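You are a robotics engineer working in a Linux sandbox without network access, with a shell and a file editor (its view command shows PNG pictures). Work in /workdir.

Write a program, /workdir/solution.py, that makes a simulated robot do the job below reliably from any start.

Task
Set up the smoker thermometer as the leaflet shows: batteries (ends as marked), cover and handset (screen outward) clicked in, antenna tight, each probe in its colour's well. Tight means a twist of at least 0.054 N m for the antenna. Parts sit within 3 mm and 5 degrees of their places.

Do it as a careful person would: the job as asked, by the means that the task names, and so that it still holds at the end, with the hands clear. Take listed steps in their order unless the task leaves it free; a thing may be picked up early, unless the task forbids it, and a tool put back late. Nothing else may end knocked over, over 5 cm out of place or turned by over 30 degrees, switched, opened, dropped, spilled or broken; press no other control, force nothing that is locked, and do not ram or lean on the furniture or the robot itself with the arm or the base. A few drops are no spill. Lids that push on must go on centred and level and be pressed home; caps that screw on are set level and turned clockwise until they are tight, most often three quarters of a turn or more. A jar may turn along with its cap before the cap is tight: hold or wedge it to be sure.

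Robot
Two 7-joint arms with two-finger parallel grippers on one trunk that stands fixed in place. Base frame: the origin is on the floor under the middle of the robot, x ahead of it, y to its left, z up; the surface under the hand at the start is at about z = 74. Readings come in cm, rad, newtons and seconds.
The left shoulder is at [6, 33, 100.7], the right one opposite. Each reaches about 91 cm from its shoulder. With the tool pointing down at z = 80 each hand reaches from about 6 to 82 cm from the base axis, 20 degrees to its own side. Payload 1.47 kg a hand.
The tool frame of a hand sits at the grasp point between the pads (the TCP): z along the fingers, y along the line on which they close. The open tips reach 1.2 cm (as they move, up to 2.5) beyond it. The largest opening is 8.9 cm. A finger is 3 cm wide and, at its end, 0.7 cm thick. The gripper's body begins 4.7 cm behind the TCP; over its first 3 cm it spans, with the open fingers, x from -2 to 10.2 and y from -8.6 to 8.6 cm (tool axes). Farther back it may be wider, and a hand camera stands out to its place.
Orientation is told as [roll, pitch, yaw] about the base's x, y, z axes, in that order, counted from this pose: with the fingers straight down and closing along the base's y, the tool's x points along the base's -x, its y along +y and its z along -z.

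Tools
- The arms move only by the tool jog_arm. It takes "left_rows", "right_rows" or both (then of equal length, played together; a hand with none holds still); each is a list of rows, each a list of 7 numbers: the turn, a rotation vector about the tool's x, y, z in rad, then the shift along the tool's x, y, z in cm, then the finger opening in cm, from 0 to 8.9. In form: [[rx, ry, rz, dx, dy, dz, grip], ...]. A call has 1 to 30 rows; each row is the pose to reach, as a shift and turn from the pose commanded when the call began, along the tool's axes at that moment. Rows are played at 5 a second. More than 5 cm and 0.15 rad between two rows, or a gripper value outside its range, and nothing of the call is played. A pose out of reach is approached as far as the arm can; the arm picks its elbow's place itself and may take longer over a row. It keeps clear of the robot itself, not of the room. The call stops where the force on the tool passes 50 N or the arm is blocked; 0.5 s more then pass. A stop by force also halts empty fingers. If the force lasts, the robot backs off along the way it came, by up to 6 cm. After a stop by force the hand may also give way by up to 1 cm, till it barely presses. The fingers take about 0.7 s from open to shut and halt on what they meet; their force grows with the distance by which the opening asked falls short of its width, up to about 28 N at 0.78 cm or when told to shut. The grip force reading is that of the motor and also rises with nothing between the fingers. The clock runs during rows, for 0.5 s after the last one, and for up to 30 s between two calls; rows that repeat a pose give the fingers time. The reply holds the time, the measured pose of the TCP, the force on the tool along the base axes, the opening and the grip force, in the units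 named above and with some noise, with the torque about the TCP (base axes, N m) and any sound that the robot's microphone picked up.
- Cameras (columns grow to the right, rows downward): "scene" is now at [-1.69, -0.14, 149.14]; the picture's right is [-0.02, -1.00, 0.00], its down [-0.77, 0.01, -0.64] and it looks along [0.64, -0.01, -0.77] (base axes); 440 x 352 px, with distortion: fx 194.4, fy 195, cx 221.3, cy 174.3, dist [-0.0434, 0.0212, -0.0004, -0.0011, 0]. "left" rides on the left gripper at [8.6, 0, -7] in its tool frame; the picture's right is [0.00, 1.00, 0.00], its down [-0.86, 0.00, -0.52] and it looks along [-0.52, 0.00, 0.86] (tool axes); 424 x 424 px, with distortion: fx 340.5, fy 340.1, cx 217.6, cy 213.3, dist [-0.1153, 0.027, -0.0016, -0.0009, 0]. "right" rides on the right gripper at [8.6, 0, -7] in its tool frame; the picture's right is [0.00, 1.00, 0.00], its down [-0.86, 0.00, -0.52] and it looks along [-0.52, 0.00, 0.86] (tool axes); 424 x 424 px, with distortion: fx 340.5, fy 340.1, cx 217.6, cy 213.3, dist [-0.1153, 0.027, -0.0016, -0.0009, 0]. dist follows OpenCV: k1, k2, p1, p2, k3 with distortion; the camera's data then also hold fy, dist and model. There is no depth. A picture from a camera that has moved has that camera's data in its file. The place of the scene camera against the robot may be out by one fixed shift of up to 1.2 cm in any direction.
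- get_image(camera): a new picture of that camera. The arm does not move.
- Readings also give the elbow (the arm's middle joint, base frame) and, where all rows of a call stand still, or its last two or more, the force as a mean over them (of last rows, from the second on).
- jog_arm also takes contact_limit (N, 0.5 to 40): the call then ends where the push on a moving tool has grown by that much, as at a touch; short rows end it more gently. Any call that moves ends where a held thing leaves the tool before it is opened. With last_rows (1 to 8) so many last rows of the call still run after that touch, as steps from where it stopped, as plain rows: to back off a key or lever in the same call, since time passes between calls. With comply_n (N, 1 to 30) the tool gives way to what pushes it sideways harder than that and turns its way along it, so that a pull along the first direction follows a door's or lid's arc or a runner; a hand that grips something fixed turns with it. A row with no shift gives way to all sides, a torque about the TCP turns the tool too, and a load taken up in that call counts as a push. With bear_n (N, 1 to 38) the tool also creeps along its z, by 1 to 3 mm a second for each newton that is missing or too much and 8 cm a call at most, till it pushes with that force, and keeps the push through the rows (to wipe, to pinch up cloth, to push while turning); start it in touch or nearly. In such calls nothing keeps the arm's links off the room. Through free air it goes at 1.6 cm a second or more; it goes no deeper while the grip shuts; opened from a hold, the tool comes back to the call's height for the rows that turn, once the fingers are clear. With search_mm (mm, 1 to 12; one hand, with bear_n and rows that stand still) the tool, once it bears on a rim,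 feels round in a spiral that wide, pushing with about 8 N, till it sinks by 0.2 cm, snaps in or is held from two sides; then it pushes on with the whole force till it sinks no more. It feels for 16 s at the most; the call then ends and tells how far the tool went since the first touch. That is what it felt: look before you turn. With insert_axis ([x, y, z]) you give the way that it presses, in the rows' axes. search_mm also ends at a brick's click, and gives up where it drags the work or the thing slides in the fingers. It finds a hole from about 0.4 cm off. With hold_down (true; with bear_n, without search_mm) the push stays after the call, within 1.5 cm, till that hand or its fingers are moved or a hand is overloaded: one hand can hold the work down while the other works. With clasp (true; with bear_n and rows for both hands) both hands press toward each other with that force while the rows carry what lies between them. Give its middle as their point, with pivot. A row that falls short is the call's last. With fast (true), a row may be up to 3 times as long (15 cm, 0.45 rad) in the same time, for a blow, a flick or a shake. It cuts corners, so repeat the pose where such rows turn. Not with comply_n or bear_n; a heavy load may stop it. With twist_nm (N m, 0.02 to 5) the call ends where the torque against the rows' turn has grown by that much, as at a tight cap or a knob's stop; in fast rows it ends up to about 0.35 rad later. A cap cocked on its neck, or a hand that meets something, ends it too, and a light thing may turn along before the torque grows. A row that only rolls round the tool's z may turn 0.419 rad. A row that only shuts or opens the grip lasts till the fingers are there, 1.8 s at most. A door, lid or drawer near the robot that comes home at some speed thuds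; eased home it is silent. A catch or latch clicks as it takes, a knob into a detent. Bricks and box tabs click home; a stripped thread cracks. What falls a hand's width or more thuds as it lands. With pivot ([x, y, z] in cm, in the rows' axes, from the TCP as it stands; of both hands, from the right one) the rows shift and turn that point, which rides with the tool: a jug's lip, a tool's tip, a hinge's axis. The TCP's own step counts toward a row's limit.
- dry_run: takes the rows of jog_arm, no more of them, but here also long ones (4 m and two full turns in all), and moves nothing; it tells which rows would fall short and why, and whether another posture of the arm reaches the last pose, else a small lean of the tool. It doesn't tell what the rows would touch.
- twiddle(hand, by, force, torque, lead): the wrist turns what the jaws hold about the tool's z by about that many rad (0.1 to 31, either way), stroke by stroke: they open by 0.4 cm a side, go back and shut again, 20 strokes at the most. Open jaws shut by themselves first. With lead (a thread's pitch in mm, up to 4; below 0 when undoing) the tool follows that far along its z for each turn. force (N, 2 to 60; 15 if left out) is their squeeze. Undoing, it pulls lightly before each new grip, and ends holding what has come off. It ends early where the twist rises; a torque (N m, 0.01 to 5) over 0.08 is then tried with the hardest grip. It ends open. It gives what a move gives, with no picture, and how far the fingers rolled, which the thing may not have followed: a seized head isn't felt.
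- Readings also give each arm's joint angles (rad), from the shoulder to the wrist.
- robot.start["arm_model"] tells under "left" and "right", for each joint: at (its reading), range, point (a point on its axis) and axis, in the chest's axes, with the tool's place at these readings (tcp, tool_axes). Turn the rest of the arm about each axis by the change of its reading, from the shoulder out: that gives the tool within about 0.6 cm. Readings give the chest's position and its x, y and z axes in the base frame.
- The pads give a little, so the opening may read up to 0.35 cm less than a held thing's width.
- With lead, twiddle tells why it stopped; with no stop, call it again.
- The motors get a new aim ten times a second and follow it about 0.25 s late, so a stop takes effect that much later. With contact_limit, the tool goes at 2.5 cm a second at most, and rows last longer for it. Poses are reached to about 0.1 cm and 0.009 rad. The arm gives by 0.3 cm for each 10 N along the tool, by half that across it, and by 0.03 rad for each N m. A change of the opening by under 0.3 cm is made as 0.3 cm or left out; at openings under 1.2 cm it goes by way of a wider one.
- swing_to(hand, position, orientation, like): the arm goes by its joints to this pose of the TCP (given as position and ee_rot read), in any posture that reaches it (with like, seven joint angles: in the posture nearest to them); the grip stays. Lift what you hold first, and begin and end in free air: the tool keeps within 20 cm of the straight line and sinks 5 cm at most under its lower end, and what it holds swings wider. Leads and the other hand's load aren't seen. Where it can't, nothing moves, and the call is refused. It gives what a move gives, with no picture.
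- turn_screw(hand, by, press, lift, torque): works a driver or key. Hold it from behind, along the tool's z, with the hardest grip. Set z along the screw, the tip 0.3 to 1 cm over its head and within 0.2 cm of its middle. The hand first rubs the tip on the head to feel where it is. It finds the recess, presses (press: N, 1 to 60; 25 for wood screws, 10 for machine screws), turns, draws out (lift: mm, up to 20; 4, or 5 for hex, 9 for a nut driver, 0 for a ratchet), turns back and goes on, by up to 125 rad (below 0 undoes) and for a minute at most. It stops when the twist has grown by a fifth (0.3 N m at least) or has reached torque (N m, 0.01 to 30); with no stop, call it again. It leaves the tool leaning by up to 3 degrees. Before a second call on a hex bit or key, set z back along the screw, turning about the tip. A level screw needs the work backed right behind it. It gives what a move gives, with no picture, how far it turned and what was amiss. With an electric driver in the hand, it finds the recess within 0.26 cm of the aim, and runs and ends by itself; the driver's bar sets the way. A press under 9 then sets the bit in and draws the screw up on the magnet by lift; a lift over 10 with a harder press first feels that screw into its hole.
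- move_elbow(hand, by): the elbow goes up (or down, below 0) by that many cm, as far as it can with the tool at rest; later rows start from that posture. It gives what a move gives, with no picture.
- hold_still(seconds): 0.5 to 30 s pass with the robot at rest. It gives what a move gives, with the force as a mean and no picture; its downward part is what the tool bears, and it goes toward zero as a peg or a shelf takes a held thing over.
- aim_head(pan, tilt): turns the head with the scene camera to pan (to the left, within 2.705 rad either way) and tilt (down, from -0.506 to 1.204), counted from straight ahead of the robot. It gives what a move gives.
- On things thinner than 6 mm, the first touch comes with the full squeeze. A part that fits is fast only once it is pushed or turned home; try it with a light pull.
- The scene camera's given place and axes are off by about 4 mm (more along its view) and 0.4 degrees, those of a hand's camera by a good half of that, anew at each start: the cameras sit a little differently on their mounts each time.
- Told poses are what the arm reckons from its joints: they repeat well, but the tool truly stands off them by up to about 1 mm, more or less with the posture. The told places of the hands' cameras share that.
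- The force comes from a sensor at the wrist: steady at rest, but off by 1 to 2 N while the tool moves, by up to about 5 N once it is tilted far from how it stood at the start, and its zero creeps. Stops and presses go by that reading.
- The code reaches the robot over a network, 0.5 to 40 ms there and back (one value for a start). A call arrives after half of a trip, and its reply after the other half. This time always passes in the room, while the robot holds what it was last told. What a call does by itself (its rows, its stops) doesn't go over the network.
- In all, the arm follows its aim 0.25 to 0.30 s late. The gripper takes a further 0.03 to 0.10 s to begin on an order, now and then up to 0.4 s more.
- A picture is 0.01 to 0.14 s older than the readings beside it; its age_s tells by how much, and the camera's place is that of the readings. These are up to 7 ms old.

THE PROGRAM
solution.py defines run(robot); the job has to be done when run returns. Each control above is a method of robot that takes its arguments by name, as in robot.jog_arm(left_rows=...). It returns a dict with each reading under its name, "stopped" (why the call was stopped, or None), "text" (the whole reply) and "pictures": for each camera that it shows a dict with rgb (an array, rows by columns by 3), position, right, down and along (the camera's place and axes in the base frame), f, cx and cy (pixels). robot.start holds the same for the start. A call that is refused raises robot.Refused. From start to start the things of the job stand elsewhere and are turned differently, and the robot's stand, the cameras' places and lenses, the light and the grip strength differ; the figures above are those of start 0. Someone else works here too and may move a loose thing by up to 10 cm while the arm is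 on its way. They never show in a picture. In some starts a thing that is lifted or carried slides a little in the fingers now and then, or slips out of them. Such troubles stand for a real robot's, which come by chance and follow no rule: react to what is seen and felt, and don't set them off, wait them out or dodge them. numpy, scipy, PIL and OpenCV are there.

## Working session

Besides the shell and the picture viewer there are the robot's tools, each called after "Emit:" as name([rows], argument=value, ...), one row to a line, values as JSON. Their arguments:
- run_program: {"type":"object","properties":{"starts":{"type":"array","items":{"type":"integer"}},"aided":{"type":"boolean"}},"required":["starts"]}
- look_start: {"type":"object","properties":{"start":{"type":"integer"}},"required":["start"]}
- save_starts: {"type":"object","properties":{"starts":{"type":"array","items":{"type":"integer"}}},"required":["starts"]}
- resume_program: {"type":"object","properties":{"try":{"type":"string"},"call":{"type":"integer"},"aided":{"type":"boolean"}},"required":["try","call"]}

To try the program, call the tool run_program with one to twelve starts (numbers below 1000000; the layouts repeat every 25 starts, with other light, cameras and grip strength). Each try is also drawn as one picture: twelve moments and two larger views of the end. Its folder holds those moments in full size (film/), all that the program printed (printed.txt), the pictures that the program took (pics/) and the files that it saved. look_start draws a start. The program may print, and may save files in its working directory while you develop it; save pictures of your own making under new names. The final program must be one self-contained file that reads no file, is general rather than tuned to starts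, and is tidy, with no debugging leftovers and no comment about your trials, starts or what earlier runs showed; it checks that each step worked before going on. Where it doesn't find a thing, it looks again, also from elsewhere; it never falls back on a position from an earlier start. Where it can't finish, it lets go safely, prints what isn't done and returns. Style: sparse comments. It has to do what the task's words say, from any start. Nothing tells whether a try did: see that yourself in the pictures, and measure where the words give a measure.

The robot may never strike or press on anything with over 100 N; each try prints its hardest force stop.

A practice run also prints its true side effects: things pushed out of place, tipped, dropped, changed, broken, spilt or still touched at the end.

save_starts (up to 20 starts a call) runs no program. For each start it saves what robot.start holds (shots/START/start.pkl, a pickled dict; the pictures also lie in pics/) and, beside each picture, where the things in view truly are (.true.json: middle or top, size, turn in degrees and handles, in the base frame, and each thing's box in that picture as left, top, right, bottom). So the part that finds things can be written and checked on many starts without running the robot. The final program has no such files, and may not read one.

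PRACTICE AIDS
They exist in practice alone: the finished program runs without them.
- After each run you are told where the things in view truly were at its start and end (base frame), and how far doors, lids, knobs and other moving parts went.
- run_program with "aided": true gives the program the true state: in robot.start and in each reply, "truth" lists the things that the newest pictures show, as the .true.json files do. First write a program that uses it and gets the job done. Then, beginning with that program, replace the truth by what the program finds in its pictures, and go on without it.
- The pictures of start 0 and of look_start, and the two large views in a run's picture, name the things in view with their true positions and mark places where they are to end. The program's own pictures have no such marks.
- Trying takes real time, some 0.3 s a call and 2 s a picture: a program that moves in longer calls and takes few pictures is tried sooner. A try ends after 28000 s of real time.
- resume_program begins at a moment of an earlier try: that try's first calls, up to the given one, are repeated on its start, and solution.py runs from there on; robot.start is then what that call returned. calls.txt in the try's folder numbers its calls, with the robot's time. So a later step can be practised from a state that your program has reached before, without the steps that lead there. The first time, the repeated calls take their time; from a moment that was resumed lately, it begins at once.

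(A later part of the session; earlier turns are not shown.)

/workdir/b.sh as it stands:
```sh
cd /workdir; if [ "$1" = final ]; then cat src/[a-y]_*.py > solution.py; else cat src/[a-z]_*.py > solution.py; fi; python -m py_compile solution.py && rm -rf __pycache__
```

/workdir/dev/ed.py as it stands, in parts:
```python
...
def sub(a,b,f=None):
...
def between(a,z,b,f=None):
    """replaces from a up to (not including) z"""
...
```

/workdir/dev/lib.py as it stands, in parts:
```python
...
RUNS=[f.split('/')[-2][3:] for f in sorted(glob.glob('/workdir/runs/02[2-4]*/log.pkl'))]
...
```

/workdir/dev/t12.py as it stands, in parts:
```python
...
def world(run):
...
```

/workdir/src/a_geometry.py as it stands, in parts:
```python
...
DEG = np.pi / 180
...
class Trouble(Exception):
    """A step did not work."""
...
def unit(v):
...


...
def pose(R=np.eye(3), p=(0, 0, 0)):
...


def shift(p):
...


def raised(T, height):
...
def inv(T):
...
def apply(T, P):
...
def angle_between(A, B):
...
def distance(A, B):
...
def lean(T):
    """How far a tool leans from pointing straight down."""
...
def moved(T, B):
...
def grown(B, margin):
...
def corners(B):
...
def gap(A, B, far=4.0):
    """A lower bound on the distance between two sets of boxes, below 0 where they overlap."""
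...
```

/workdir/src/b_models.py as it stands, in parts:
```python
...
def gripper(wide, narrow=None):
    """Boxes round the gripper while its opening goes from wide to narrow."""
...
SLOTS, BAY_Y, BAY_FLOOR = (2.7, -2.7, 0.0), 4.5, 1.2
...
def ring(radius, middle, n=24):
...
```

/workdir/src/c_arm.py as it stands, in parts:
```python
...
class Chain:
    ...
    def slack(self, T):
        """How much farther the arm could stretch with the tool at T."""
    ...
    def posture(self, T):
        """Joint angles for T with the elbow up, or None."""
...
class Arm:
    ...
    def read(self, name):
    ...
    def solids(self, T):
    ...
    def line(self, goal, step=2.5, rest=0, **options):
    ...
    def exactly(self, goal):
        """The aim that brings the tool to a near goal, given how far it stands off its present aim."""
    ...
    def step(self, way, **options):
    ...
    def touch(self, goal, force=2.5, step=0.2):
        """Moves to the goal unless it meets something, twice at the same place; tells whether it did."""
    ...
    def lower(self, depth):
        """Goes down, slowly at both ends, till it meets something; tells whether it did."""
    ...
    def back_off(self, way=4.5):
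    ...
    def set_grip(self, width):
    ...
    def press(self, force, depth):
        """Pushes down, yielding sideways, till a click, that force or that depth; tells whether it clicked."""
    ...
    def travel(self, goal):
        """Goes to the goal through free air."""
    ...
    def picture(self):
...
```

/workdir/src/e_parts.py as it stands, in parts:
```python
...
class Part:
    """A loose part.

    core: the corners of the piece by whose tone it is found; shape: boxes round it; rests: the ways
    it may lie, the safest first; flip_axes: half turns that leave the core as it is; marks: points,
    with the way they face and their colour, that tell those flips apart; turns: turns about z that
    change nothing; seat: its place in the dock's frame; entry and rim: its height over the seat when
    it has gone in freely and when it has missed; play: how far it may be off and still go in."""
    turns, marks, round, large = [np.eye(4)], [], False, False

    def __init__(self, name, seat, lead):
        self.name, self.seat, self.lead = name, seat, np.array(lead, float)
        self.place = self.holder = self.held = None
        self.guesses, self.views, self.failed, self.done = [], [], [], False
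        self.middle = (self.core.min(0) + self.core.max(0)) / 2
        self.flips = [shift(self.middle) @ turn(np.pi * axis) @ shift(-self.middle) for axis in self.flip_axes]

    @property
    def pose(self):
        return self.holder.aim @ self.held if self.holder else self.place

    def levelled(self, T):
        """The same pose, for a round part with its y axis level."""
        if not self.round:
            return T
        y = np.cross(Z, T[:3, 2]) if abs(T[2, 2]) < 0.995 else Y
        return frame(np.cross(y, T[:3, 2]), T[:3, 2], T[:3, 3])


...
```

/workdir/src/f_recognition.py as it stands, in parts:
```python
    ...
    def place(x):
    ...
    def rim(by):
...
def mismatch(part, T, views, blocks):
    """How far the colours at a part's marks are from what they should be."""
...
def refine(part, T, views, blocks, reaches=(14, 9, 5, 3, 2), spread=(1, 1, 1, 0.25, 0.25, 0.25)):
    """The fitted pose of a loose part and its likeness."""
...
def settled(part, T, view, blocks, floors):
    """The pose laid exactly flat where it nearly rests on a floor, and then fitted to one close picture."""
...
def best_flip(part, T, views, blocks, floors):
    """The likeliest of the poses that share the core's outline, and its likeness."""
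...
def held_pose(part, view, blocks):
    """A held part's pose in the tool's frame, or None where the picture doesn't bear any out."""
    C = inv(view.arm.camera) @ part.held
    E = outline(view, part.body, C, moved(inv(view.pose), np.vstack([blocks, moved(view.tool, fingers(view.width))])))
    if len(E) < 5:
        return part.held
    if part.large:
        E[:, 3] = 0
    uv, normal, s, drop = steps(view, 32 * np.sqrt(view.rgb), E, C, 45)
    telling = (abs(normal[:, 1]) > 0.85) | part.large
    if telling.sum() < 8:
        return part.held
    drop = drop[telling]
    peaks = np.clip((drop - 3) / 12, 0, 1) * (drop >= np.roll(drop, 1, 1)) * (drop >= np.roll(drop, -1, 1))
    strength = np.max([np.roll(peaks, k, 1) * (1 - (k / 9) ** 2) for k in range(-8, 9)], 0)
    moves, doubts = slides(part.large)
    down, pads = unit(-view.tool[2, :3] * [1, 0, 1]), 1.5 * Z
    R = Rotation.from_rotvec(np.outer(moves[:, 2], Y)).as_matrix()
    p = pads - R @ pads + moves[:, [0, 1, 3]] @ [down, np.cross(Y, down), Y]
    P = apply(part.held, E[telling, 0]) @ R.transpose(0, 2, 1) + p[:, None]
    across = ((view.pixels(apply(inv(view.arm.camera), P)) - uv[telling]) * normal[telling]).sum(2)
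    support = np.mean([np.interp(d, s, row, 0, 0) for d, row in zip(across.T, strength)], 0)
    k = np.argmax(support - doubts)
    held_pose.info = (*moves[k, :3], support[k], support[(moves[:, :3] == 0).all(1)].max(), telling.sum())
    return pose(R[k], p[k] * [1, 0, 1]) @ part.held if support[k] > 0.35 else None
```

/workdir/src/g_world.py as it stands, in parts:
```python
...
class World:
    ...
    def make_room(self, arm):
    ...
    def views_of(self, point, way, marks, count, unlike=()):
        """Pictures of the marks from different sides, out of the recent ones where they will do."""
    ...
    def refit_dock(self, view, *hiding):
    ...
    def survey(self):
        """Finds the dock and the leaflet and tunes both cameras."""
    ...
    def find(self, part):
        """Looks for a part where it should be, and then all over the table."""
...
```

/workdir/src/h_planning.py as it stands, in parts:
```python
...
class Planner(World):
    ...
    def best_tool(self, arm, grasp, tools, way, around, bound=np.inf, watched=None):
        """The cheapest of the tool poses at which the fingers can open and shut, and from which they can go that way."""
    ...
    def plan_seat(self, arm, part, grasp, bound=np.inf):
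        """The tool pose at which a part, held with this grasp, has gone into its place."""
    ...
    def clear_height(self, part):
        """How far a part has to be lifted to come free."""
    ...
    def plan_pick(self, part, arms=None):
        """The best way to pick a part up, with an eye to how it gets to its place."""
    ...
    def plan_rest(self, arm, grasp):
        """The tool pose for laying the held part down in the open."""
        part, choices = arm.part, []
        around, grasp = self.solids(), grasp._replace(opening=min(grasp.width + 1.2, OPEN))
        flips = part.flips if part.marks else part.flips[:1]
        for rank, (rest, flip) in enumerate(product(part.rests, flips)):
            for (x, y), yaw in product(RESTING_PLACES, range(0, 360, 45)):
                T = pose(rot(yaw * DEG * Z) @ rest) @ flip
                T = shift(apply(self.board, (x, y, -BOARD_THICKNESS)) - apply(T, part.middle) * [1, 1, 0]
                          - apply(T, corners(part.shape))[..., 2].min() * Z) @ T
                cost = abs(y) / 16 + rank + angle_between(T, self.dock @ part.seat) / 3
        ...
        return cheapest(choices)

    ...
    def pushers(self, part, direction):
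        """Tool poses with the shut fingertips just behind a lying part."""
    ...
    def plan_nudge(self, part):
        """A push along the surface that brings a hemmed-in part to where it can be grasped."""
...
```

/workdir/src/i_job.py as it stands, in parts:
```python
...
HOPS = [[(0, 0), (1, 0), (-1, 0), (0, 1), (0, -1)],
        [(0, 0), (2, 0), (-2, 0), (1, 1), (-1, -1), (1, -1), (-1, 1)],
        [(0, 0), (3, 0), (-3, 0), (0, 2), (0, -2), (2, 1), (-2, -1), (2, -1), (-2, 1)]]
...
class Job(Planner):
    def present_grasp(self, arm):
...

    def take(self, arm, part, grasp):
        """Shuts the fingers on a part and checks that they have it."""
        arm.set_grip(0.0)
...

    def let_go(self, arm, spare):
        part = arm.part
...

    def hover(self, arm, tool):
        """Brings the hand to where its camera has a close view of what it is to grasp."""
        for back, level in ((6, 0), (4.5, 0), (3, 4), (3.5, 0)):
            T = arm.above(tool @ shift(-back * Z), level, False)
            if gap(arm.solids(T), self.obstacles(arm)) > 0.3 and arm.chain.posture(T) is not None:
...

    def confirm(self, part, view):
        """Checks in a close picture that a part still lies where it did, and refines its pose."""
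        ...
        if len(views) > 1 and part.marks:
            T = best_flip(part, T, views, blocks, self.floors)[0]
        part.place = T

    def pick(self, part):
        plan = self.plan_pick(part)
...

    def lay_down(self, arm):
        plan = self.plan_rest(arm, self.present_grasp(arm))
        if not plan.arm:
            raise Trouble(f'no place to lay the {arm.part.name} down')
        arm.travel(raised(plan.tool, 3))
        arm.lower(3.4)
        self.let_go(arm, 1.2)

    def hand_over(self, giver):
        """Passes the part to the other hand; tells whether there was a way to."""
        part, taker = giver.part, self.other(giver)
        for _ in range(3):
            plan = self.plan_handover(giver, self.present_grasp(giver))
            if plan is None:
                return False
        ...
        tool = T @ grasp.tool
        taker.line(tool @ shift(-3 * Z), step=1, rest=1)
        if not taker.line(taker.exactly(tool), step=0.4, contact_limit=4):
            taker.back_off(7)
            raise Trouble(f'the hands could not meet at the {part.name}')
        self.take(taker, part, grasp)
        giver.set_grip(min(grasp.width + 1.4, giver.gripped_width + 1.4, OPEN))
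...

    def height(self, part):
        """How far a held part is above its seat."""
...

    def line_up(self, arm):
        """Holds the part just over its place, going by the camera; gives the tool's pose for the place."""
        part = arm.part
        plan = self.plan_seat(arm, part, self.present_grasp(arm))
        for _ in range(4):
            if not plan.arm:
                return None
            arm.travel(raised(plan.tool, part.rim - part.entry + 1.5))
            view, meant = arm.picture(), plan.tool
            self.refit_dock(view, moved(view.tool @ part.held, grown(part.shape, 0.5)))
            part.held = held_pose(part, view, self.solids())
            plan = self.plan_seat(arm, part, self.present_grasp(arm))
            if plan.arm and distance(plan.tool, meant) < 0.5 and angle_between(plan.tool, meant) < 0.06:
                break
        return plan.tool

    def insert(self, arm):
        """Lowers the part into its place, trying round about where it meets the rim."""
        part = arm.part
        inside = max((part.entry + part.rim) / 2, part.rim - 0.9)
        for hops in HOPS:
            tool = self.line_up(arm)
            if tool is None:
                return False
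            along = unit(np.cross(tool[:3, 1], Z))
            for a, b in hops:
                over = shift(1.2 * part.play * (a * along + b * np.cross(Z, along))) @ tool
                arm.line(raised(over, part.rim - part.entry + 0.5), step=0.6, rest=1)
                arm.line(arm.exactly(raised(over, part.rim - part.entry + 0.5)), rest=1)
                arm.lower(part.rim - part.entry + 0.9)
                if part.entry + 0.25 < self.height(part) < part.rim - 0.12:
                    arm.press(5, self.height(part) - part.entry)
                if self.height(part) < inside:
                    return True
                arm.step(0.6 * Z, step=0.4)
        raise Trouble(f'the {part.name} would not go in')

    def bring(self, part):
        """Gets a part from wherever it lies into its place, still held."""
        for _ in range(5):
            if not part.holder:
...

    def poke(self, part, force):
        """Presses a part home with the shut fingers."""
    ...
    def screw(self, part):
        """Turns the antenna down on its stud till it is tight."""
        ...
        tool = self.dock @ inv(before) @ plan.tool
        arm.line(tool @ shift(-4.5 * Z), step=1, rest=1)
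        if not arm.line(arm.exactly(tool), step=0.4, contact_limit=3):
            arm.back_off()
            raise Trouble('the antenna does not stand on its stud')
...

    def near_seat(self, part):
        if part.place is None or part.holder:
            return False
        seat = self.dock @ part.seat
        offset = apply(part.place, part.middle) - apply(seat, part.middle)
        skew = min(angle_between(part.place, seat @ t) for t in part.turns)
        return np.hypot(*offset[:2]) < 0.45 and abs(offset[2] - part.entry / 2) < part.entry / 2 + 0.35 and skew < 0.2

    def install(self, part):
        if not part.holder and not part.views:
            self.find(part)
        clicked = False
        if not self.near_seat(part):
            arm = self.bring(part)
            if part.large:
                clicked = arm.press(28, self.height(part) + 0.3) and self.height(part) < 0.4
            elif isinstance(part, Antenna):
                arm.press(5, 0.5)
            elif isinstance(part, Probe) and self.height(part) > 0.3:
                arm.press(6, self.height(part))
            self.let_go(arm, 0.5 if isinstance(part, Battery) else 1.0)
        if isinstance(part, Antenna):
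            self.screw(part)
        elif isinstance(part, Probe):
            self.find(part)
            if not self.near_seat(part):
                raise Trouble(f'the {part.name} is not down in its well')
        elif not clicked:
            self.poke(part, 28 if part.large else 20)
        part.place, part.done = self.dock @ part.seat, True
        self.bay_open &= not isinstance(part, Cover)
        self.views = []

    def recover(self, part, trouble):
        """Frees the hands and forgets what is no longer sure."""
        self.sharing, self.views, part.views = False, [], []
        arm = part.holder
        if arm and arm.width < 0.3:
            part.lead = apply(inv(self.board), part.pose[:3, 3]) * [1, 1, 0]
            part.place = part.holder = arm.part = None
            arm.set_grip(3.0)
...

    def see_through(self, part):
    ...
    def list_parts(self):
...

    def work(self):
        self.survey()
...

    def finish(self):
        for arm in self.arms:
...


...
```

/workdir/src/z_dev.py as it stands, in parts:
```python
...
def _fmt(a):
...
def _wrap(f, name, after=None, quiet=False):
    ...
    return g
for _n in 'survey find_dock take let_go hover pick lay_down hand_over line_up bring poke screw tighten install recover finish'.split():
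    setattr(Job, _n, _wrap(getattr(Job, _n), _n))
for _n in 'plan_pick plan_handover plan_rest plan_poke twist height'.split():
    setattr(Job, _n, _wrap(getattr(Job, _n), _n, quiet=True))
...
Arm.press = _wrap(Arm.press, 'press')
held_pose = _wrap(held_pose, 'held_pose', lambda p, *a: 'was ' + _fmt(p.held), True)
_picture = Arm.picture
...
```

View /workdir/v/a.png

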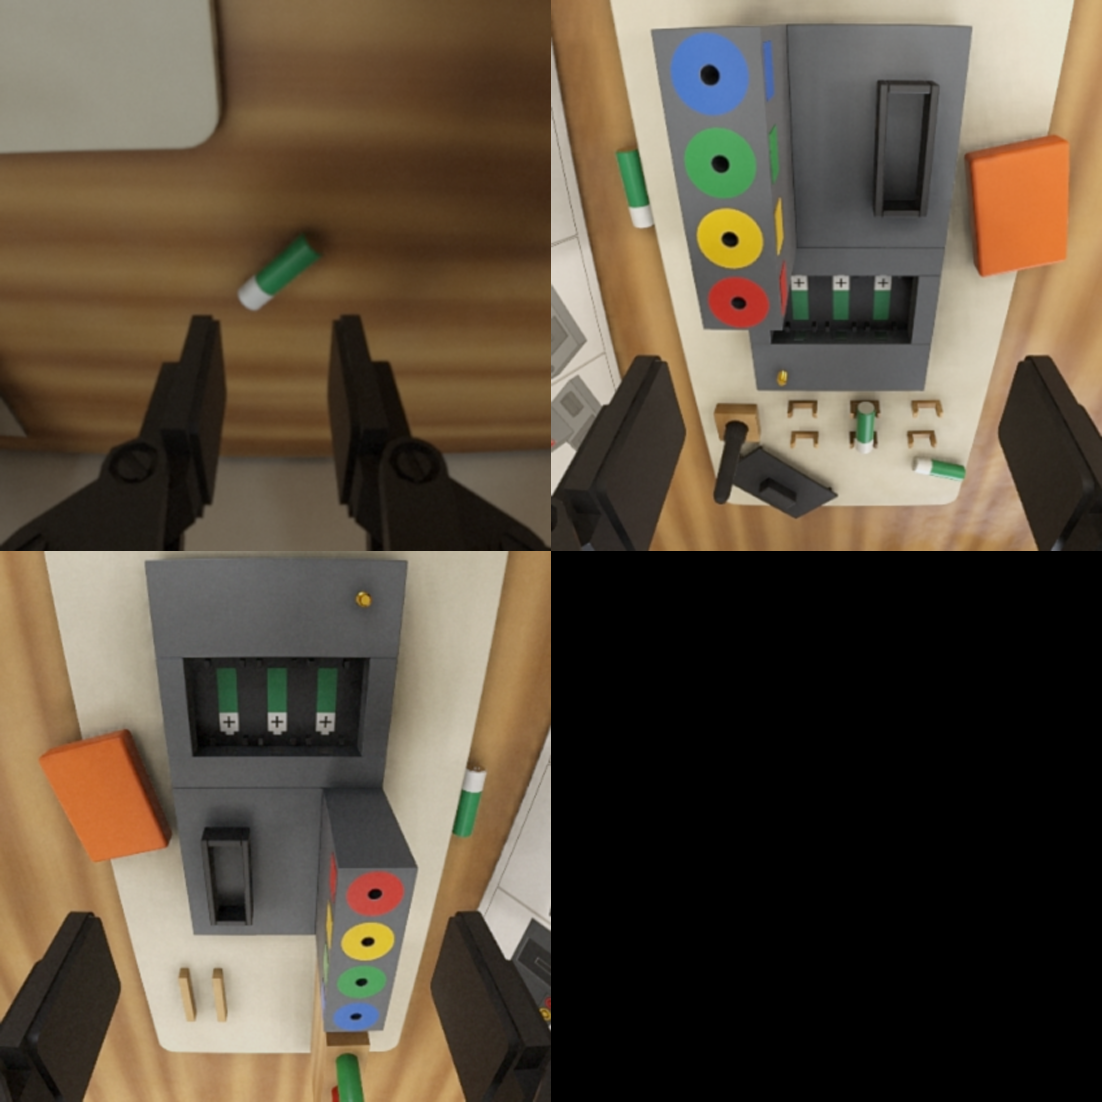

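```bash
cd /workdir && cat > dev/t14.py <<'E'
from t12 import *
for run in sys.argv[1:]:
    J=world([r for r in RUNS if r.endswith(run)][0]);p=J.parts[2];start=p.place
    print(run,apply(inv(J.board),start[:3,3]),start[:3,2],'leaflet',apply(inv(J.board),corners(J.leaflet)[0]).round(1).tolist())
    around=J.solids(p)
    axis=unit(start[:3,2]*[1,1,0])
    for length,sense in product((3,5,7,9,11,14),(1,-1)):
        way=length*sense*axis
        swept=np.vstack([moved(shift(u*way)@start,p.shape) for u in np.linspace(0,1,6)])
        p.place=shift(way)@start;c=J.plan_pick(p);p.place=start
        tools=J.pushers(p,sense*axis)
        # diagnostics
        best=[]
        for arm in J.arms:
            ok=[T for T in tools if T[2,2]<-.45 and min(arm.chain.slack(T),arm.chain.slack(shift(way)@T))>.9]
            rooms=[gap(np.vstack([moved(shift(u*way)@T,gripper(0.,0.)) for u in (0,.5,1)]),around,2.5) for T in ok]
            fl=[gap(moved(T,gripper(0.,0.)),J.floors,.5) for T in ok]
            best.append((len(ok),round(max(rooms,default=-9),2),round(max([r for r,f in zip(rooms,fl) if f>.05],default=-9),2)))
        print(way.round(1),'swept %.2f'%gap(swept,np.vstack([around,J.floors])),'pick',c.arm and (c.arm.side,round(c.cost,1),round(lean(c.tool)/DEG),round(c.grasp.width,1)),'push',best)
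E
cd dev && time python t14.py 101 119
```

```text
101 [15.849  0.091 -0.536] [-0.035 -0.999  0.018] leaflet [[23.0, 13.5, -3.3], [17.4, 13.8, -1.2], [32.6, 13.0, 23.2], [27.0, 13.3, 25.3], [20.8, -28.5, -3.3], [15.2, -28.2, -1.2], [30.4, -29.0, 23.2], [24.8, -28.7, 25.3]]
[-0.1 -3.   0. ] swept -0.08 pick None push [(450, np.float64(1.13), np.float64(1.13)), (220, np.float64(0.89), np.float64(0.89))]
[ 0.1  3.  -0. ] swept -0.08 pick None push [(60, np.float64(-0.01), np.float64(-0.01)), (836, np.float64(-0.01), np.float64(-0.01))]
[-0.2 -5.   0. ] swept -0.08 pick None push [(380, np.float64(1.02), np.float64(1.02)), (220, np.float64(0.36), np.float64(0.36))]
[ 0.2  5.  -0. ] swept -0.08 pick None push [(60, np.float64(-0.01), np.float64(-0.01)), (790, np.float64(-0.01), np.float64(-0.01))]
[-0.2 -7.   0. ] swept -0.08 pick None push [(308, np.float64(0.62), np.float64(0.62)), (220, np.float64(0.32), np.float64(0.32))]
[ 0.2  7.  -0. ] swept -0.08 pick None push [(60, np.float64(-0.01), np.float64(-0.01)), (728, np.float64(-0.01), np.float64(-0.01))]
[-0.3 -9.   0. ] swept -0.10 pick None push [(248, np.float64(0.14), np.float64(0.14)), (220, np.float64(0.13), np.float64(0.13))]
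[ 0.3  9.  -0. ] swept -0.08 pick None push [(60, np.float64(-0.01), np.float64(-0.01)), (624, np.float64(-0.03), np.float64(-0.03))]
[ -0.4 -11.    0. ] swept -0.13 pick None push [(176, np.float64(0.02), np.float64(0.02)), (220, np.float64(0.09), np.float64(0.09))]
[ 0.4 11.  -0. ] swept -0.08 pick None push [(60, np.float64(-0.01), np.float64(-0.01)), (566, np.float64(-0.03), np.float64(-0.03))]
[ -0.5 -14.    0. ] swept -0.18 pick None push [(78, np.float64(-0.08), np.float64(-0.08)), (220, np.float64(-0.12), np.float64(-0.12))]
[ 0.5 14.  -0. ] swept -0.08 pick ('left', np.float64(13.8), 46, 1.4) push [(60, np.float64(-0.01), np.float64(-0.01)), (472, np.float64(-0.03), np.float64(-0.03))]
119 [12.801 -2.515 -0.468] [-0.009  1.     0.027] leaflet [[24.5, 21.0, -3.3], [18.9, 21.5, -1.2], [34.1, 20.1, 23.2], [28.5, 20.6, 25.3], [20.9, -20.9, -3.3], [15.3, -20.4, -1.2], [30.5, -21.7, 23.2], [24.9, -21.2, 25.3]]
[-0.  3.  0.] swept -0.04 pick None push [(40, np.float64(-2.6), -9), (560, np.float64(0.22), np.float64(0.22))]
[ 0. -3. -0.] swept -0.04 pick None push [(402, np.float64(1.4), np.float64(1.27)), (126, np.float64(-1.69), np.float64(-1.76))]
[-0.  5.  0.] swept -0.04 pick None push [(40, np.float64(-2.6), -9), (494, np.float64(0.2), np.float64(0.2))]
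[ 0. -5. -0.] swept -0.04 pick None push [(324, np.float64(1.01), np.float64(0.86)), (126, np.float64(-1.76), np.float64(-1.76))]
[-0.1  7.   0. ] swept -0.04 pick None push [(40, np.float64(-2.59), -9), (454, np.float64(0.18), np.float64(0.18))]
[ 0.1 -7.  -0. ] swept -0.04 pick None push [(266, np.float64(0.33), np.float64(-0.17)), (126, np.float64(-1.76), np.float64(-1.76))]
[-0.1  9.   0. ] swept -0.04 pick None push [(40, np.float64(-2.59), -9), (400, np.float64(0.16), np.float64(0.16))]
[ 0.1 -9.  -0. ] swept -0.04 pick None push [(200, np.float64(-0.54), np.float64(-0.54)), (126, np.float64(-1.76), np.float64(-1.76))]
[-0.1 11.   0. ] swept -0.04 pick None push [(40, np.float64(-2.59), -9), (322, np.float64(-0.18), np.float64(-0.18))]
[  0.1 -11.   -0. ] swept -0.04 pick None push [(134, np.float64(-0.91), np.float64(-0.91)), (126, np.float64(-1.76), np.float64(-1.76))]
[-0.1 14.   0. ] swept -0.05 pick ('left', np.float64(20.6), 10, 5.0) push [(40, np.float64(-2.59), -9), (236, np.float64(-0.72), np.float64(-1.39))]
[  0.1 -14.   -0. ] swept -0.04 pick None push [(36, np.float64(-2.55), -9), (126, np.float64(-1.76), np.float64(-1.76))]
real	0m32.676s
user	0m32.599s
sys	0m0.296s
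```

```bash
cd /workdir && cat > dev/t15.py <<'E'
from t12 import *
for run in sys.argv[1:]:
    J=world([r for r in RUNS if r.endswith(run)][0]);p=J.parts[2];start=p.place
    print([ (a.chain.low.round(2),a.chain.high.round(2)) for a in J.arms])
    around=J.solids(p)
    for dy in (0,3,5,7,9):
        p.place=shift([0,dy,0])@start
        res=[]
        for g in p.grasps:
            if g.width<2: continue
            hand=gripper(g.opening,g.width)
            for T in p.place@np.array(p.turns)@g.tool:
                if T[2,2]>-.45: continue
                for arm in J.arms:
                    s=min(arm.chain.slack(T),arm.chain.slack(raised(T,3)))
                    if s<.9: continue
                    fl=gap(moved(T,hand),J.floors,.5)
                    rooms=[gap(moved(T,hand[i:i+1]),around,2.5) for i in range(len(hand))]
                    res.append((min(min(rooms),fl+.1),arm,T,fl,int(np.argmin(rooms)),min(rooms),s))
        res.sort(key=lambda r:-r[0])
        for r in res[:3]:
            q=r[1].chain.posture(r[2])
            print(run,dy,r[1].side,'lean %.0f'%(lean(r[2])/DEG),'x',r[2][:3,0].round(1),'floor %.2f box %d room %.2f slack %.1f'%r[3:],None if q is None else q.round(2))
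E
cd dev && time python t15.py 101 119
```

```text
[(array([-3.03, -2.  , -3.03, -0.03, -3.03, -1.64, -3.03]), array([3.03, 2.04, 3.03, 3.14, 3.03, 3.09, 3.03])), (array([-3.03, -2.  , -3.03, -0.03, -3.03, -1.64, -3.03]), array([3.03, 2.04, 3.03, 3.14, 3.03, 3.09, 3.03]))]
101 0 right lean 10 x [-1.   0.  -0.2] floor 0.14 box 3 room -1.00 slack 1.6 [ 0.4   1.16  0.    0.85 -0.11  0.98 -2.65]
101 0 right lean 10 x [-1.   0.  -0.2] floor 0.15 box 3 room -1.00 slack 1.6 [ 0.4   1.16  0.    0.85 -0.11  0.98 -2.65]
101 0 right lean 10 x [-1.   0.  -0.2] floor 0.05 box 3 room -1.00 slack 2.0 [ 0.41  1.13  0.    0.9  -0.11  0.96 -2.65]
101 3 right lean 10 x [-1.   0.  -0.2] floor -0.03 box 6 room 0.08 slack 1.2 [ 0.45  1.2   0.    0.79 -0.11  1.01 -2.61]
101 3 right lean 10 x [-1.   0.  -0.2] floor -0.03 box 6 room 0.08 slack 1.2 [ 0.45  1.2   0.    0.79 -0.11  1.01 -2.61]
101 3 right lean 10 x [-1.   0.  -0.2] floor -0.11 box 6 room 0.51 slack 1.6 [ 0.45  1.16  0.    0.85 -0.12  0.98 -2.6 ]
101 5 left lean 10 x [-1.   0.  -0.2] floor -0.11 box 6 room 0.61 slack 0.9 [ 0.47  1.23  0.    0.74 -0.07  1.01 -2.67]
101 5 left lean 10 x [-1.   0.  -0.2] floor -0.12 box 6 room 0.61 slack 0.9 [ 0.47  1.23  0.    0.74 -0.07  1.01 -2.67]
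101 5 left lean 20 x [-0.9  0.  -0.3] floor -0.18 box 6 room -0.15 slack 3.7 [ 0.48  1.08  0.    1.08 -0.21  0.67 -2.55]
101 7 left lean 10 x [-1.   0.  -0.2] floor -0.03 box 6 room 0.28 slack 1.4 [ 0.45  1.19 -0.02  0.82 -0.04  0.97 -2.71]
101 7 left lean 10 x [-1.   0.  -0.2] floor -0.03 box 6 room 0.27 slack 1.4 [ 0.45  1.19 -0.02  0.82 -0.04  0.97 -2.71]
101 7 left lean 10 x [-1.   0.  -0.2] floor -0.11 box 6 room 0.71 slack 1.8 [ 0.46  1.15 -0.02  0.88 -0.04  0.94 -2.7 ]
101 9 left lean 10 x [-1.   0.  -0.2] floor -0.03 box 6 room 0.37 slack 2.2 [ 0.43  1.13 -0.01  0.93 -0.04  0.92 -2.73]
101 9 left lean 10 x [-1.   0.  -0.2] floor -0.03 box 6 room 0.37 slack 2.2 [ 0.43  1.13 -0.01  0.93 -0.04  0.92 -2.73]
101 9 left lean 10 x [-1.   0.  -0.2] floor -0.11 box 6 room 0.81 slack 2.7 [ 0.43  1.1  -0.01  0.98 -0.05  0.9  -2.73]
[(array([-3.03, -2.  , -3.03, -0.03, -3.03, -1.64, -3.03]), array([3.03, 2.04, 3.03, 3.14, 3.03, 3.09, 3.03])), (array([-3.03, -2.  , -3.03, -0.03, -3.03, -1.64, -3.03]), array([3.03, 2.04, 3.03, 3.14, 3.03, 3.09, 3.03]))]
119 0 right lean 20 x [ 0.9 -0.   0.3] floor 0.09 box 5 room -2.06 slack 2.7 [ 0.42  1.13  0.    0.98 -0.17  0.71  0.53]
119 0 right lean 20 x [ 0.9 -0.   0.3] floor 0.09 box 5 room -2.06 slack 2.7 [ 0.42  1.13  0.    0.98 -0.17  0.71  0.53]
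119 0 right lean 20 x [ 0.9 -0.   0.3] floor 0.03 box 5 room -2.06 slack 2.7 [ 0.42  1.13  0.    0.97 -0.17  0.71  0.53]
119 3 left lean 20 x [-0.9  0.  -0.3] floor -0.41 box 4 room -1.06 slack 1.1 [ 0.48  1.24  0.    0.76 -0.25  0.85 -2.52]
119 3 right lean 20 x [-0.9  0.  -0.3] floor -0.41 box 4 room -1.06 slack 1.8 [ 0.46  1.19  0.    0.87 -0.18  0.76 -2.57]
119 3 left lean 20 x [-0.9  0.  -0.3] floor -0.41 box 4 room -1.06 slack 1.1 [ 0.48  1.24  0.    0.76 -0.25  0.85 -2.52]
119 5 left lean 20 x [-0.9  0.  -0.3] floor 0.09 box 1 room -0.16 slack 1.7 [ 0.45  1.19  0.    0.85 -0.24  0.81 -2.54]
119 5 left lean 20 x [-0.9  0.  -0.3] floor 0.09 box 1 room -0.16 slack 1.7 [ 0.45  1.19  0.    0.85 -0.24  0.81 -2.54]
119 5 left lean 20 x [ 0.9 -0.   0.3] floor 0.09 box 1 room -0.16 slack 1.7 [ 0.45  1.19  0.    0.85 -0.24  0.81  0.6 ]
119 7 left lean 20 x [-0.9  0.  -0.3] floor 0.09 box 1 room -0.16 slack 2.5 [ 0.42  1.13  0.    0.96 -0.25  0.76 -2.56]
119 7 left lean 20 x [-0.9  0.  -0.3] floor 0.09 box 1 room -0.16 slack 2.5 [ 0.42  1.13  0.    0.96 -0.25  0.76 -2.56]
119 7 left lean 20 x [ 0.9 -0.   0.3] floor 0.09 box 1 room -0.16 slack 2.5 [ 0.42  1.13  0.    0.96 -0.25  0.76  0.58]
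119 9 left lean 20 x [-0.9  0.  -0.3] floor 0.09 box 3 room 0.79 slack 3.3 [ 0.4   1.09  0.    1.04 -0.25  0.71 -2.58]
119 9 left lean 20 x [ 0.9 -0.   0.3] floor 0.09 box 3 room 0.30 slack 3.3 [ 0.4   1.09  0.    1.04 -0.25  0.71  0.56]
119 9 left lean 20 x [-0.9  0.  -0.3] floor 0.09 box 3 room 0.79 slack 3.3 [ 0.4   1.09  0.    1.04 -0.25  0.71 -2.58]
real	0m12.619s
user	0m12.355s
sys	0m0.388s
```

```bash
cd /workdir && PYTHONPATH=dev python - <<'E'
from ed import *
between('''    def take(self, arm, part, grasp):''','''    def let_go(''','''    def take(self, arm, part, grasp, tool):
        """Shuts the fingers on a part and checks that they have it."""
        miss = (inv(arm.pose) @ tool)[:3, 3]
        arm.set_grip(0.0)
        self.views = []
        if abs(arm.width - grasp.width + 0.05) > 0.3:
            arm.set_grip(grasp.opening)
            arm.back_off()
            raise Trouble(f'the fingers missed the {part.name}')
        if part.holder:
            part.holder.part = None
        arm.part, arm.gripped, arm.gripped_width = part, arm.width, grasp.width
        part.holder, part.held = arm, shift(miss * [1, 0, 1]) @ inv(grasp.tool)

''')
sub('''        """Brings the hand to where its camera has a close view of what it is to grasp."""
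''','''        """Brings the hand to where its camera has a close view of what it is to grasp."""
        self.make_room(arm)
''')
sub('''            T = best_flip(part, T, views, blocks, self.floors)[0]
        part.place = T
''','''            T = best_flip(part, T, views, blocks, self.floors)[0]
        part.place = settled(part, T, view, blocks, self.floors)
''')
between('''    def pick(self, part):''','''    def lay_down(''','''    def close_in(self, arm, tool):
        """Moves in along the fingers, gently; tells whether it got there."""
        arm.line(tool @ shift(-3.5 * Z), step=1, rest=1)
        if arm.touch(arm.exactly(tool @ shift(-1.2 * Z)), 3.5, 0.4) or arm.touch(arm.exactly(tool), 3):
            arm.line(arm.aim @ shift(-0.08 * Z), rest=1)
        return distance(arm.pose, tool) < 0.35

    def nudge(self, part):
        """Pushes a hemmed-in part toward where it can be grasped."""
        plan, way = self.plan_nudge(part)
        arm, before = plan.arm, apply(part.place, part.middle)
        arm.set_grip(3.0)
        self.hover(arm, plan.tool)
        self.confirm(part, arm.picture())
        arm.set_grip(0.0)
        if self.close_in(arm, shift(apply(part.place, part.middle) - before) @ plan.tool):
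            start = arm.aim
            arm.touch(shift(way) @ start, 5, 0.3)
            part.place = shift((arm.aim - start)[:3, 3] - 0.6 * unit(way)) @ part.place
            arm.step(-0.4 * unit(way))
        arm.back_off()
        self.views = []
        self.find(part)

    def approach(self, part):
        """Hovers over the part; gives the grasp that a close picture bears out."""
        for _ in range(7):
            plan = self.plan_pick(part)
            if not plan.arm:
                self.nudge(part)
                continue
            arm, meant = plan.arm, plan.tool
            part.failed.append(meant)
            if arm.grip > plan.grasp.opening:
                arm.set_grip(max(plan.grasp.opening, 3.0))
            self.hover(arm, meant)
            self.confirm(part, arm.picture())
            tools = part.place @ np.array(part.turns) @ plan.grasp.tool
            same = [distance(T, meant) < 1 and angle_between(T, meant) < 0.2 for T in tools]
            plan = self.best_tool(arm, plan.grasp, tools[same], self.clear_height(part) * Z, self.solids(part))
            if plan.arm:
                return plan
        raise Trouble(f'no steady plan for the {part.name}')

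    def pick(self, part):
        plan = self.approach(part)
        arm, rise = plan.arm, self.clear_height(part)
        arm.set_grip(plan.grasp.opening)
        if not self.close_in(arm, plan.tool):
            arm.back_off()
            raise Trouble(f'the fingers met something on the way to the {part.name}')
        self.take(arm, part, plan.grasp, plan.tool)
        part.source = (part.place, rise)
        if arm.touch(raised(arm.aim, rise), 14, 0.5):
            self.let_go(arm, 0.6)
            raise Trouble(f'the {part.name} is caught')
        part.failed.pop()

''')
between('''    def lay_down(self, arm):''','''    def hand_over(''','''    def lay_down(self, arm):
        """Lays the held part down in the open, or else where it came from."""
        part, grasp = arm.part, self.present_grasp(arm)
        plan, rise = self.plan_rest(arm, grasp), 3
        if not plan.arm:
            place, rise = part.source
            plan = self.best_tool(arm, grasp, place @ np.array(part.turns) @ grasp.tool, rise * Z, self.solids())
        if not plan.arm:
            raise Trouble(f'no place to lay the {part.name} down')
        arm.travel(raised(plan.tool, rise + 1))
        arm.lower(rise + 1.4)
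        self.let_go(arm, 1.2)

''')
sub('''        taker.line(tool @ shift(-3 * Z), step=1, rest=1)
        if not taker.line(taker.exactly(tool), step=0.4, contact_limit=4):
''','''        if not self.close_in(taker, tool):
''')
sub('self.take(taker, part, grasp)','self.take(taker, part, grasp, tool)')
between('''    def line_up(self, arm):''','''    def bring(''','''    def line_up(self, arm):
        """Holds the part over its place, going by the camera; gives the tool's pose for the place."""
        part = arm.part
        plan = self.plan_seat(arm, part, self.present_grasp(arm))
        for _ in range(4):
            if not plan.arm:
                return None
            arm.travel(raised(plan.tool, part.rim - part.entry + 2.2))
            view, meant = arm.picture(), plan.tool
            self.refit_dock(view, moved(view.tool @ part.held, grown(part.shape, 0.5)))
            part.held = held_pose(part, view, self.solids())
            plan = self.plan_seat(arm, part, self.present_grasp(arm))
            if plan.arm and distance(plan.tool, meant) < 0.7 and angle_between(plan.tool, meant) < 0.06:
                break
        return plan.tool

    def try_spot(self, arm, tool):
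        """Lowers the part from just over the rim till it meets something."""
        part = arm.part
        over = raised(tool, part.rim - part.entry + 0.5)
        arm.line(raised(over, max(arm.aim[2, 3] - over[2, 3], 0)), step=0.6)
        if not arm.touch(over, 3.5, 0.4):
            arm.line(arm.exactly(over), rest=1)
            arm.lower(part.rim - part.entry + 0.9)
        if part.entry + 0.25 < self.height(part) < part.rim - 0.12:
            arm.press(5, self.height(part) - part.entry)

    def insert(self, arm):
        """Puts the part into its place, trying round about where it meets the rim."""
        part = arm.part
        inside = max((part.entry + part.rim) / 2, part.rim - 0.9)
        for hops in HOPS:
            tool, left, sag = self.line_up(arm), list(hops), 0.0
            if tool is None:
                return False
            along = unit(np.cross(tool[:3, 1], Z))
            while left:
                a, b = 1.2 * part.play * np.array(left.pop(0))
                self.try_spot(arm, shift(a * along + b * np.cross(Z, along) + sag * Z) @ tool)
                if self.height(part) < inside:
                    return True
                if not sag and 0.12 < self.height(part) - part.rim < 1.5:
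                    left, sag = list(hops), self.height(part) - part.rim
                    part.held = inv(arm.pose) @ raised(arm.pose @ part.held, -sag)
                arm.step((part.rim + 0.5 - min(self.height(part), part.rim)) * Z, step=0.4)
        raise Trouble(f'the {part.name} would not go in')

''')
sub('''    held_pose.info = (*moves[k, :3], support[k], support[(moves[:, :3] == 0).all(1)].max(), telling.sum())
    return pose(R[k], p[k] * [1, 0, 1]) @ part.held if support[k] > 0.35 else None''','''    held_pose.info = (*moves[k, :3], support[k], support[(moves[:, :3] == 0).all(1)].max(), telling.sum())
    return pose(R[k], p[k] * [1, 0, 1]) @ part.held if support[k] > 0.35 else part.held''')
sub('''"""A held part's pose in the tool's frame, or None where the picture doesn't bear any out."""''','''"""A held part's pose in the tool's frame, as far as the picture bears out that it has slid."""''')
sub('self.place = self.holder = self.held = None','self.place = self.holder = self.held = self.source = None')
sub('''        arm.line(tool @ shift(-4.5 * Z), step=1, rest=1)
        if not arm.line(arm.exactly(tool), step=0.4, contact_limit=3):
''','''        if not self.close_in(arm, tool):
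''')
sub('''        for rank, (rest, flip) in enumerate(product(part.rests, flips)):''','''        for rank, (rest, flip) in enumerate(product(part.rests[:part.stable], flips)):''')
sub('''turns, marks, round, large = [np.eye(4)], [], False, False''','''turns, marks, round, large, stable = [np.eye(4)], [], False, False, 1''')
E
grep -n "stable\|rests" src/*.py | head -20
```

```text
src/e_parts.py:66:    core: the corners of the piece by whose tone it is found; shape: boxes round it; rests: the ways
src/e_parts.py:71:    turns, marks, round, large, stable = [np.eye(4)], [], False, False, 1
src/e_parts.py:99:    rests = [rot(90 * DEG * Y)]
src/e_parts.py:111:    rests = [np.eye(3), rot(25 * DEG * X), rot(-25 * DEG * X)]
src/e_parts.py:125:    rests = [rot(93 * DEG * Y), np.eye(3)]
src/e_parts.py:135:    rests = [rot(86 * DEG * Y), np.eye(3)]
src/e_parts.py:155:    rests = [rot(90 * DEG * Y), np.eye(3), rot(90 * DEG * X)]
src/f_recognition.py:119:    for (_, point, sightings), rest in product(sorted(pairs, key=lambda p: p[0])[:2], part.rests):
src/f_recognition.py:139:    """The pose laid exactly flat where it nearly rests on a floor, and then fitted to one close picture."""
src/h_planning.py:115:        for rank, (rest, flip) in enumerate(product(part.rests[:part.stable], flips)):
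```

```bash
cd /workdir && PYTHONPATH=dev python - <<'E'
from ed import *
sub('''product(part.rests[:part.stable], flips)''','''product(part.rests[:1] if part.round else part.rests, flips)''')
sub('''turns, marks, round, large, stable = [np.eye(4)], [], False, False, 1''','''turns, marks, round, large = [np.eye(4)], [], False, False''')
between('''    def near_seat(self, part):''','''    def recover(''','''    def near_seat(self, part):
        if part.place is None or part.holder:
            return False
        seat = self.dock @ part.seat
        offset = apply(part.place, part.middle) - apply(seat, part.middle)
        skew = min(angle_between(part.place, seat @ t) for t in part.turns)
        return np.hypot(*offset[:2]) < 0.45 and abs(offset[2] - part.entry / 2) < part.entry / 2 + 0.35 and skew < 0.2

    def seated(self, part):
        """Whether a part is seen in its place."""
        earlier = []
        for _ in range(2):
            seat = self.dock @ part.seat
            middle = apply(seat, part.middle)
            views = self.views_of(middle, 27, middle + ring(1.0, 1.5 * Z, 8), 2, earlier)
            for view in views:
                self.refit_dock(view)
            seat, blocks = self.dock @ part.seat, self.solids(part)
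            T, score = refine(part, seat, views, blocks, (5, 3, 2), (0.2, 0.2, 0.2, 0.03, 0.03, 0.03))
            doubts = [mismatch(part, seat @ flip, views, blocks) for flip in part.flips] if part.marks else [0]
            seated.info = (score, np.linalg.norm(apply(T, part.middle) - apply(seat, part.middle)), angle_between(T, seat), *doubts)
            if score > 0.4 and np.linalg.norm(apply(T, part.middle) - apply(seat, part.middle)) < 0.3:
                return np.argmin(doubts) == 0
            earlier = views
        return False

    def install(self, part):
        if not part.holder and not part.views:
            self.find(part)
        clicked = False
        if not self.near_seat(part):
            arm = self.bring(part)
            if part.large:
                clicked = arm.press(28, self.height(part) + 0.3) and self.height(part) < 0.4
            elif isinstance(part, Antenna):
                arm.press(5, 0.5)
            elif isinstance(part, Probe) and self.height(part) > 0.3:
                arm.press(6, self.height(part))
            self.let_go(arm, 0.5 if isinstance(part, Battery) else 1.0)
        if isinstance(part, Antenna):
            self.screw(part)
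        elif not isinstance(part, Probe) and not clicked:
            self.poke(part, 28 if part.large else 20)
        part.place, part.done, self.views = self.dock @ part.seat, True, []
        self.bay_open &= not isinstance(part, Cover)

''')
between('''    def work(self):''','''    def finish(''','''    def complete(self, parts):
        """Installs the parts and looks them over; whatever is amiss is done again."""
        for _ in range(3):
            while not all(part.done for part in parts):
                left = [part for part in parts if not part.done]
                self.see_through(min(left, key=self.effort) if isinstance(left[0], Battery) else left[0])
            amiss = [part for part in parts if not self.seated(part)]
            if not amiss:
                return
            for part in amiss:
                print(f'the {part.name} is not in its place')
                part.done, part.views = False, []
        raise Trouble('a part does not stay in its place')

    def effort(self, part):
        return np.inf if part.place is None else self.plan_pick(part).cost

    def work(self):
        self.survey()
        self.list_parts()
        self.complete(self.parts[:len(SLOTS)])
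        self.complete(self.parts[len(SLOTS):])

''')
sub('''    def seated(self, part):''','''    def seated(self, part):''')
s=open('/workdir/src/z_dev.py').read()
s=s.replace("for _n in 'survey find_dock take let_go hover pick lay_down","for _n in 'survey find_dock take let_go hover pick nudge close_in lay_down")
s=s.replace("held_pose = _wrap(held_pose, 'held_pose', lambda p, *a: 'was ' + _fmt(p.held), True)","""held_pose = _wrap(held_pose, 'held_pose', lambda p, *a: 'was %s info %s' % (_fmt(p.held), np.array(getattr(held_pose, 'info', 0))), True)
def seated(): pass
Job.seated = _wrap(Job.seated, 'seated', lambda s, p: '%s %s' % (p.name, np.array(seated.info)), True)""")
s=s.replace("'plan_pick plan_handover","'plan_pick plan_nudge plan_handover")
open('/workdir/src/z_dev.py','w').write(s)
E
sh b.sh
```

```text
(no output)
```

Emit:
run_program(starts=[0,2,3,5,7,13], aided=true)

```text
start 0: the program ran to its end; ended at 933 s after 603 calls; force stops 0; side effects: none; picture: runs/028_start0/film.png
truly, at the start (base frame, cm): red probe middle [63.7, -21.0, 81.6], turned -90.0 degrees; yellow probe middle [63.7, -29.0, 81.6], turned -90.0 degrees; green probe middle [63.7, -17.0, 81.6], turned -90.0 degrees; blue probe middle [63.7, -25.0, 81.6], turned -90.0 degrees; battery middle [40.5, 23.8, 74.7], turned -90.0 degrees; battery middle [46.3, 14.4, 75.6], turned -172.0 degrees; battery middle [68.5, 24.1, 75.9], turned 41.0 degrees; battery cover middle [56.9, 28.0, 76.3], turned 148.0 degrees; antenna middle [67.7, 17.0, 79.1], turned -90.0 degrees; handset middle [55.6, -34.1, 75.7], turned 15.0 degrees; thermometer dock middle [59.2, -0.5, 80.4], turned -90.0 degrees; cream prep board middle [59.2, -0.5, 79.2], turned -90.0 degrees
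truly, at the end (base frame, cm): red probe middle [63.2, -1.5, 82.9], turned -87.0 degrees; yellow probe middle [63.3, -4.5, 82.9], turned -178.0 degrees; green probe middle [63.4, -7.4, 82.9], turned -88.0 degrees; blue probe middle [63.4, -10.2, 82.9], turned -87.0 degrees; battery cover middle [58.7, 4.2, 78.4], turned -88.0 degrees; antenna middle [62.5, 9.6, 81.9], turned -104.0 degrees; handset middle [56.0, -6.2, 81.9], turned -87.0 degrees
the battery is not in its place
the handset would not go in; trying again
the handset slipped; trying again
the handset slipped; trying again
the handset slipped; trying again
t 933 cpu 60 pics 82 calls 521

start 2: the program ran to its end; ended at 741 s after 408 calls; force stops 0; side effects: none; picture: runs/028_start2/film.png
truly, at the start (base frame, cm): battery middle [51.1, 4.6, 75.5], turned -3.0 degrees; battery middle [55.5, 15.0, 75.9], turned -105.0 degrees; battery middle [75.4, 14.1, 75.9], turned 82.0 degrees; battery cover middle [66.2, 16.0, 76.3], turned -90.0 degrees; antenna middle [72.7, 7.0, 79.1], turned -90.0 degrees; handset middle [62.5, -36.5, 76.1], turned -71.0 degrees; thermometer dock middle [64.2, -10.5, 80.4], turned -90.0 degrees
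truly, at the end (base frame, cm): red probe middle [68.2, -11.7, 82.9], turned -88.0 degrees; yellow probe middle [68.3, -14.6, 82.9], turned -58.0 degrees; green probe middle [68.4, -17.6, 82.9], turned -89.0 degrees; blue probe middle [68.5, -20.4, 82.9], turned -88.0 degrees; battery cover middle [63.8, -6.0, 78.4], turned -88.0 degrees; antenna middle [67.6, -0.6, 81.9], turned -89.0 degrees; handset middle [61.1, -16.4, 81.9], turned -89.0 degrees
no way to grasp the battery; trying again
t 741 cpu 59 pics 66 calls 337

start 3: the program ran to its end; ended at 1155 s after 798 calls; force stops 0; side effects: none; picture: runs/028_start3/film.png
truly, at the start (base frame, cm): red probe middle [68.7, -16.0, 81.6], turned -90.0 degrees; yellow probe middle [68.7, -24.0, 81.6], turned -90.0 degrees; green probe middle [68.7, -12.0, 81.6], turned -90.0 degrees; blue probe middle [68.7, -20.0, 81.6], turned -90.0 degrees; battery middle [59.0, 28.4, 75.9], turned -143.0 degrees; battery middle [52.8, 29.6, 75.9], turned 28.0 degrees; battery middle [74.9, 13.0, 75.9], turned -158.0 degrees; battery cover middle [71.2, 30.1, 76.3], turned -166.0 degrees; antenna middle [72.7, 22.0, 79.1], turned -90.0 degrees; handset middle [54.2, -25.0, 76.1], turned -116.0 degrees; thermometer dock middle [64.2, 4.5, 80.4], turned -90.0 degrees; cream prep board middle [64.2, 4.5, 79.2], turned -90.0 degrees
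truly, at the end (base frame, cm): red probe middle [68.4, 3.3, 82.9], turned -79.0 degrees; yellow probe middle [68.4, 0.5, 82.9], turned -30.0 degrees; green probe middle [68.5, -2.4, 82.9], turned -89.0 degrees; blue probe middle [68.5, -5.4, 82.9], turned -89.0 degrees; battery cover middle [64.0, 9.2, 78.4], turned -89.0 degrees; antenna middle [67.9, 14.5, 81.9], turned -90.0 degrees; handset middle [61.1, -1.1, 81.9], turned 91.0 degrees
the handset is not in its place
solution.py:522: UserWarning: Gimbal lock detected. Setting third angle to zero since it is not possible to uniquely determine all angles.
  if all(self.swing(T, q) for T, q in zip(stops + [goal], qs[1:])):
the handset would not go in; trying again
the handset is not in its place
the handset is not in its place
Stopped: a part does not stay in its place. Not done: handset.
t 1155 cpu 50 pics 109 calls 689

start 5: the program ran to its end; ended at 780 s after 447 calls; force stops 0; side effects: none; picture: runs/028_start5/film.png
truly, at the start (base frame, cm): battery middle [62.2, 11.2, 76.3], turned 92.0 degrees; battery middle [52.7, 15.5, 75.9], turned 93.0 degrees; battery middle [74.3, 6.6, 75.9], turned 35.0 degrees; battery cover middle [75.0, 25.3, 75.7], turned -173.0 degrees; antenna middle [72.7, 12.0, 79.1], turned -90.0 degrees; handset middle [63.1, -27.1, 76.1], turned 6.0 degrees
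truly, at the end (base frame, cm): battery cover middle [64.0, -1.0, 78.4], turned -89.0 degrees; antenna middle [68.0, 4.4, 81.9], turned -90.0 degrees; handset middle [78.4, -20.0, 75.7], turned -87.0 degrees
the handset is not where it was; trying again
the handset slipped; trying again
the handset slipped; trying again
Stopped: the handset is nowhere to be seen. Not done: handset.
t 780 cpu 61 pics 81 calls 365

start 7: the program ran to its end; ended at 948 s after 595 calls; force stops 0; side effects: none; picture: runs/028_start7/film.png
truly, at the start (base frame, cm): red probe middle [68.7, -21.0, 81.6], turned -90.0 degrees; yellow probe middle [68.7, -29.0, 81.6], turned -90.0 degrees; green probe middle [68.7, -17.0, 81.6], turned -90.0 degrees; blue probe middle [68.7, -25.0, 81.6], turned -90.0 degrees; battery middle [52.4, 23.5, 75.9], turned -17.0 degrees; battery middle [62.1, 17.0, 76.3], turned 90.0 degrees; battery middle [65.2, 18.2, 75.9], turned 102.0 degrees; battery cover middle [65.0, 29.2, 75.8], turned -6.0 degrees; antenna middle [72.7, 17.0, 79.1], turned -90.0 degrees; handset middle [55.9, -27.7, 76.1], turned -107.0 degrees
truly, at the end (base frame, cm): red probe middle [68.4, -1.8, 82.9], turned -55.0 degrees; yellow probe middle [68.5, -4.7, 82.9], turned -29.0 degrees; green probe middle [69.6, -12.3, 85.9], turned 160.0 degrees; blue probe middle [68.5, -10.6, 82.9], turned -89.0 degrees; battery cover middle [64.1, 4.0, 78.4], turned -89.0 degrees; antenna middle [68.0, 9.4, 81.9], turned -90.0 degrees; handset middle [61.1, -6.3, 81.9], turned 91.0 degrees
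the handset did not click in; trying again
the green probe is not in its place
the handset is not in its place
Stopped: the green probe is nowhere to be seen. Not done: green probe, handset.
t 948 cpu 63 pics 102 calls 492

start 13: the program ran to its end; ended at 713 s after 401 calls; force stops 0; side effects: none; picture: runs/028_start13/film.png
truly, at the start (base frame, cm): red probe middle [63.7, -16.0, 81.6], turned -90.0 degrees; yellow probe middle [63.7, -24.0, 81.6], turned -90.0 degrees; green probe middle [63.7, -12.0, 81.6], turned -90.0 degrees; blue probe middle [63.7, -20.0, 81.6], turned -90.0 degrees; battery middle [49.8, 23.1, 75.9], turned -18.0 degrees; battery middle [70.0, 40.6, 74.7], turned -2.0 degrees; battery cover middle [52.2, 31.8, 76.3], turned 105.0 degrees; antenna middle [67.7, 22.0, 79.1], turned -90.0 degrees; handset middle [55.0, -20.3, 79.1], turned -147.0 degrees; thermometer dock middle [59.2, 4.5, 80.4], turned -90.0 degrees; cream prep board middle [59.2, 4.5, 79.2], turned -90.0 degrees
truly, at the end (base frame, cm): red probe middle [63.5, 3.1, 82.9], turned -89.0 degrees; yellow probe middle [63.5, 0.2, 82.9], turned 0.0 degrees; green probe middle [63.4, -2.7, 82.9], turned -89.0 degrees; blue probe middle [63.5, -5.6, 82.9], turned -90.0 degrees; battery cover middle [59.1, 9.0, 78.4], turned 91.0 degrees; antenna middle [63.1, 14.3, 81.9], turned -91.0 degrees; handset middle [56.2, -1.4, 81.9], turned -89.0 degrees
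the battery is not in its place
the battery is not in its place
t 713 cpu 58 pics 68 calls 333
```

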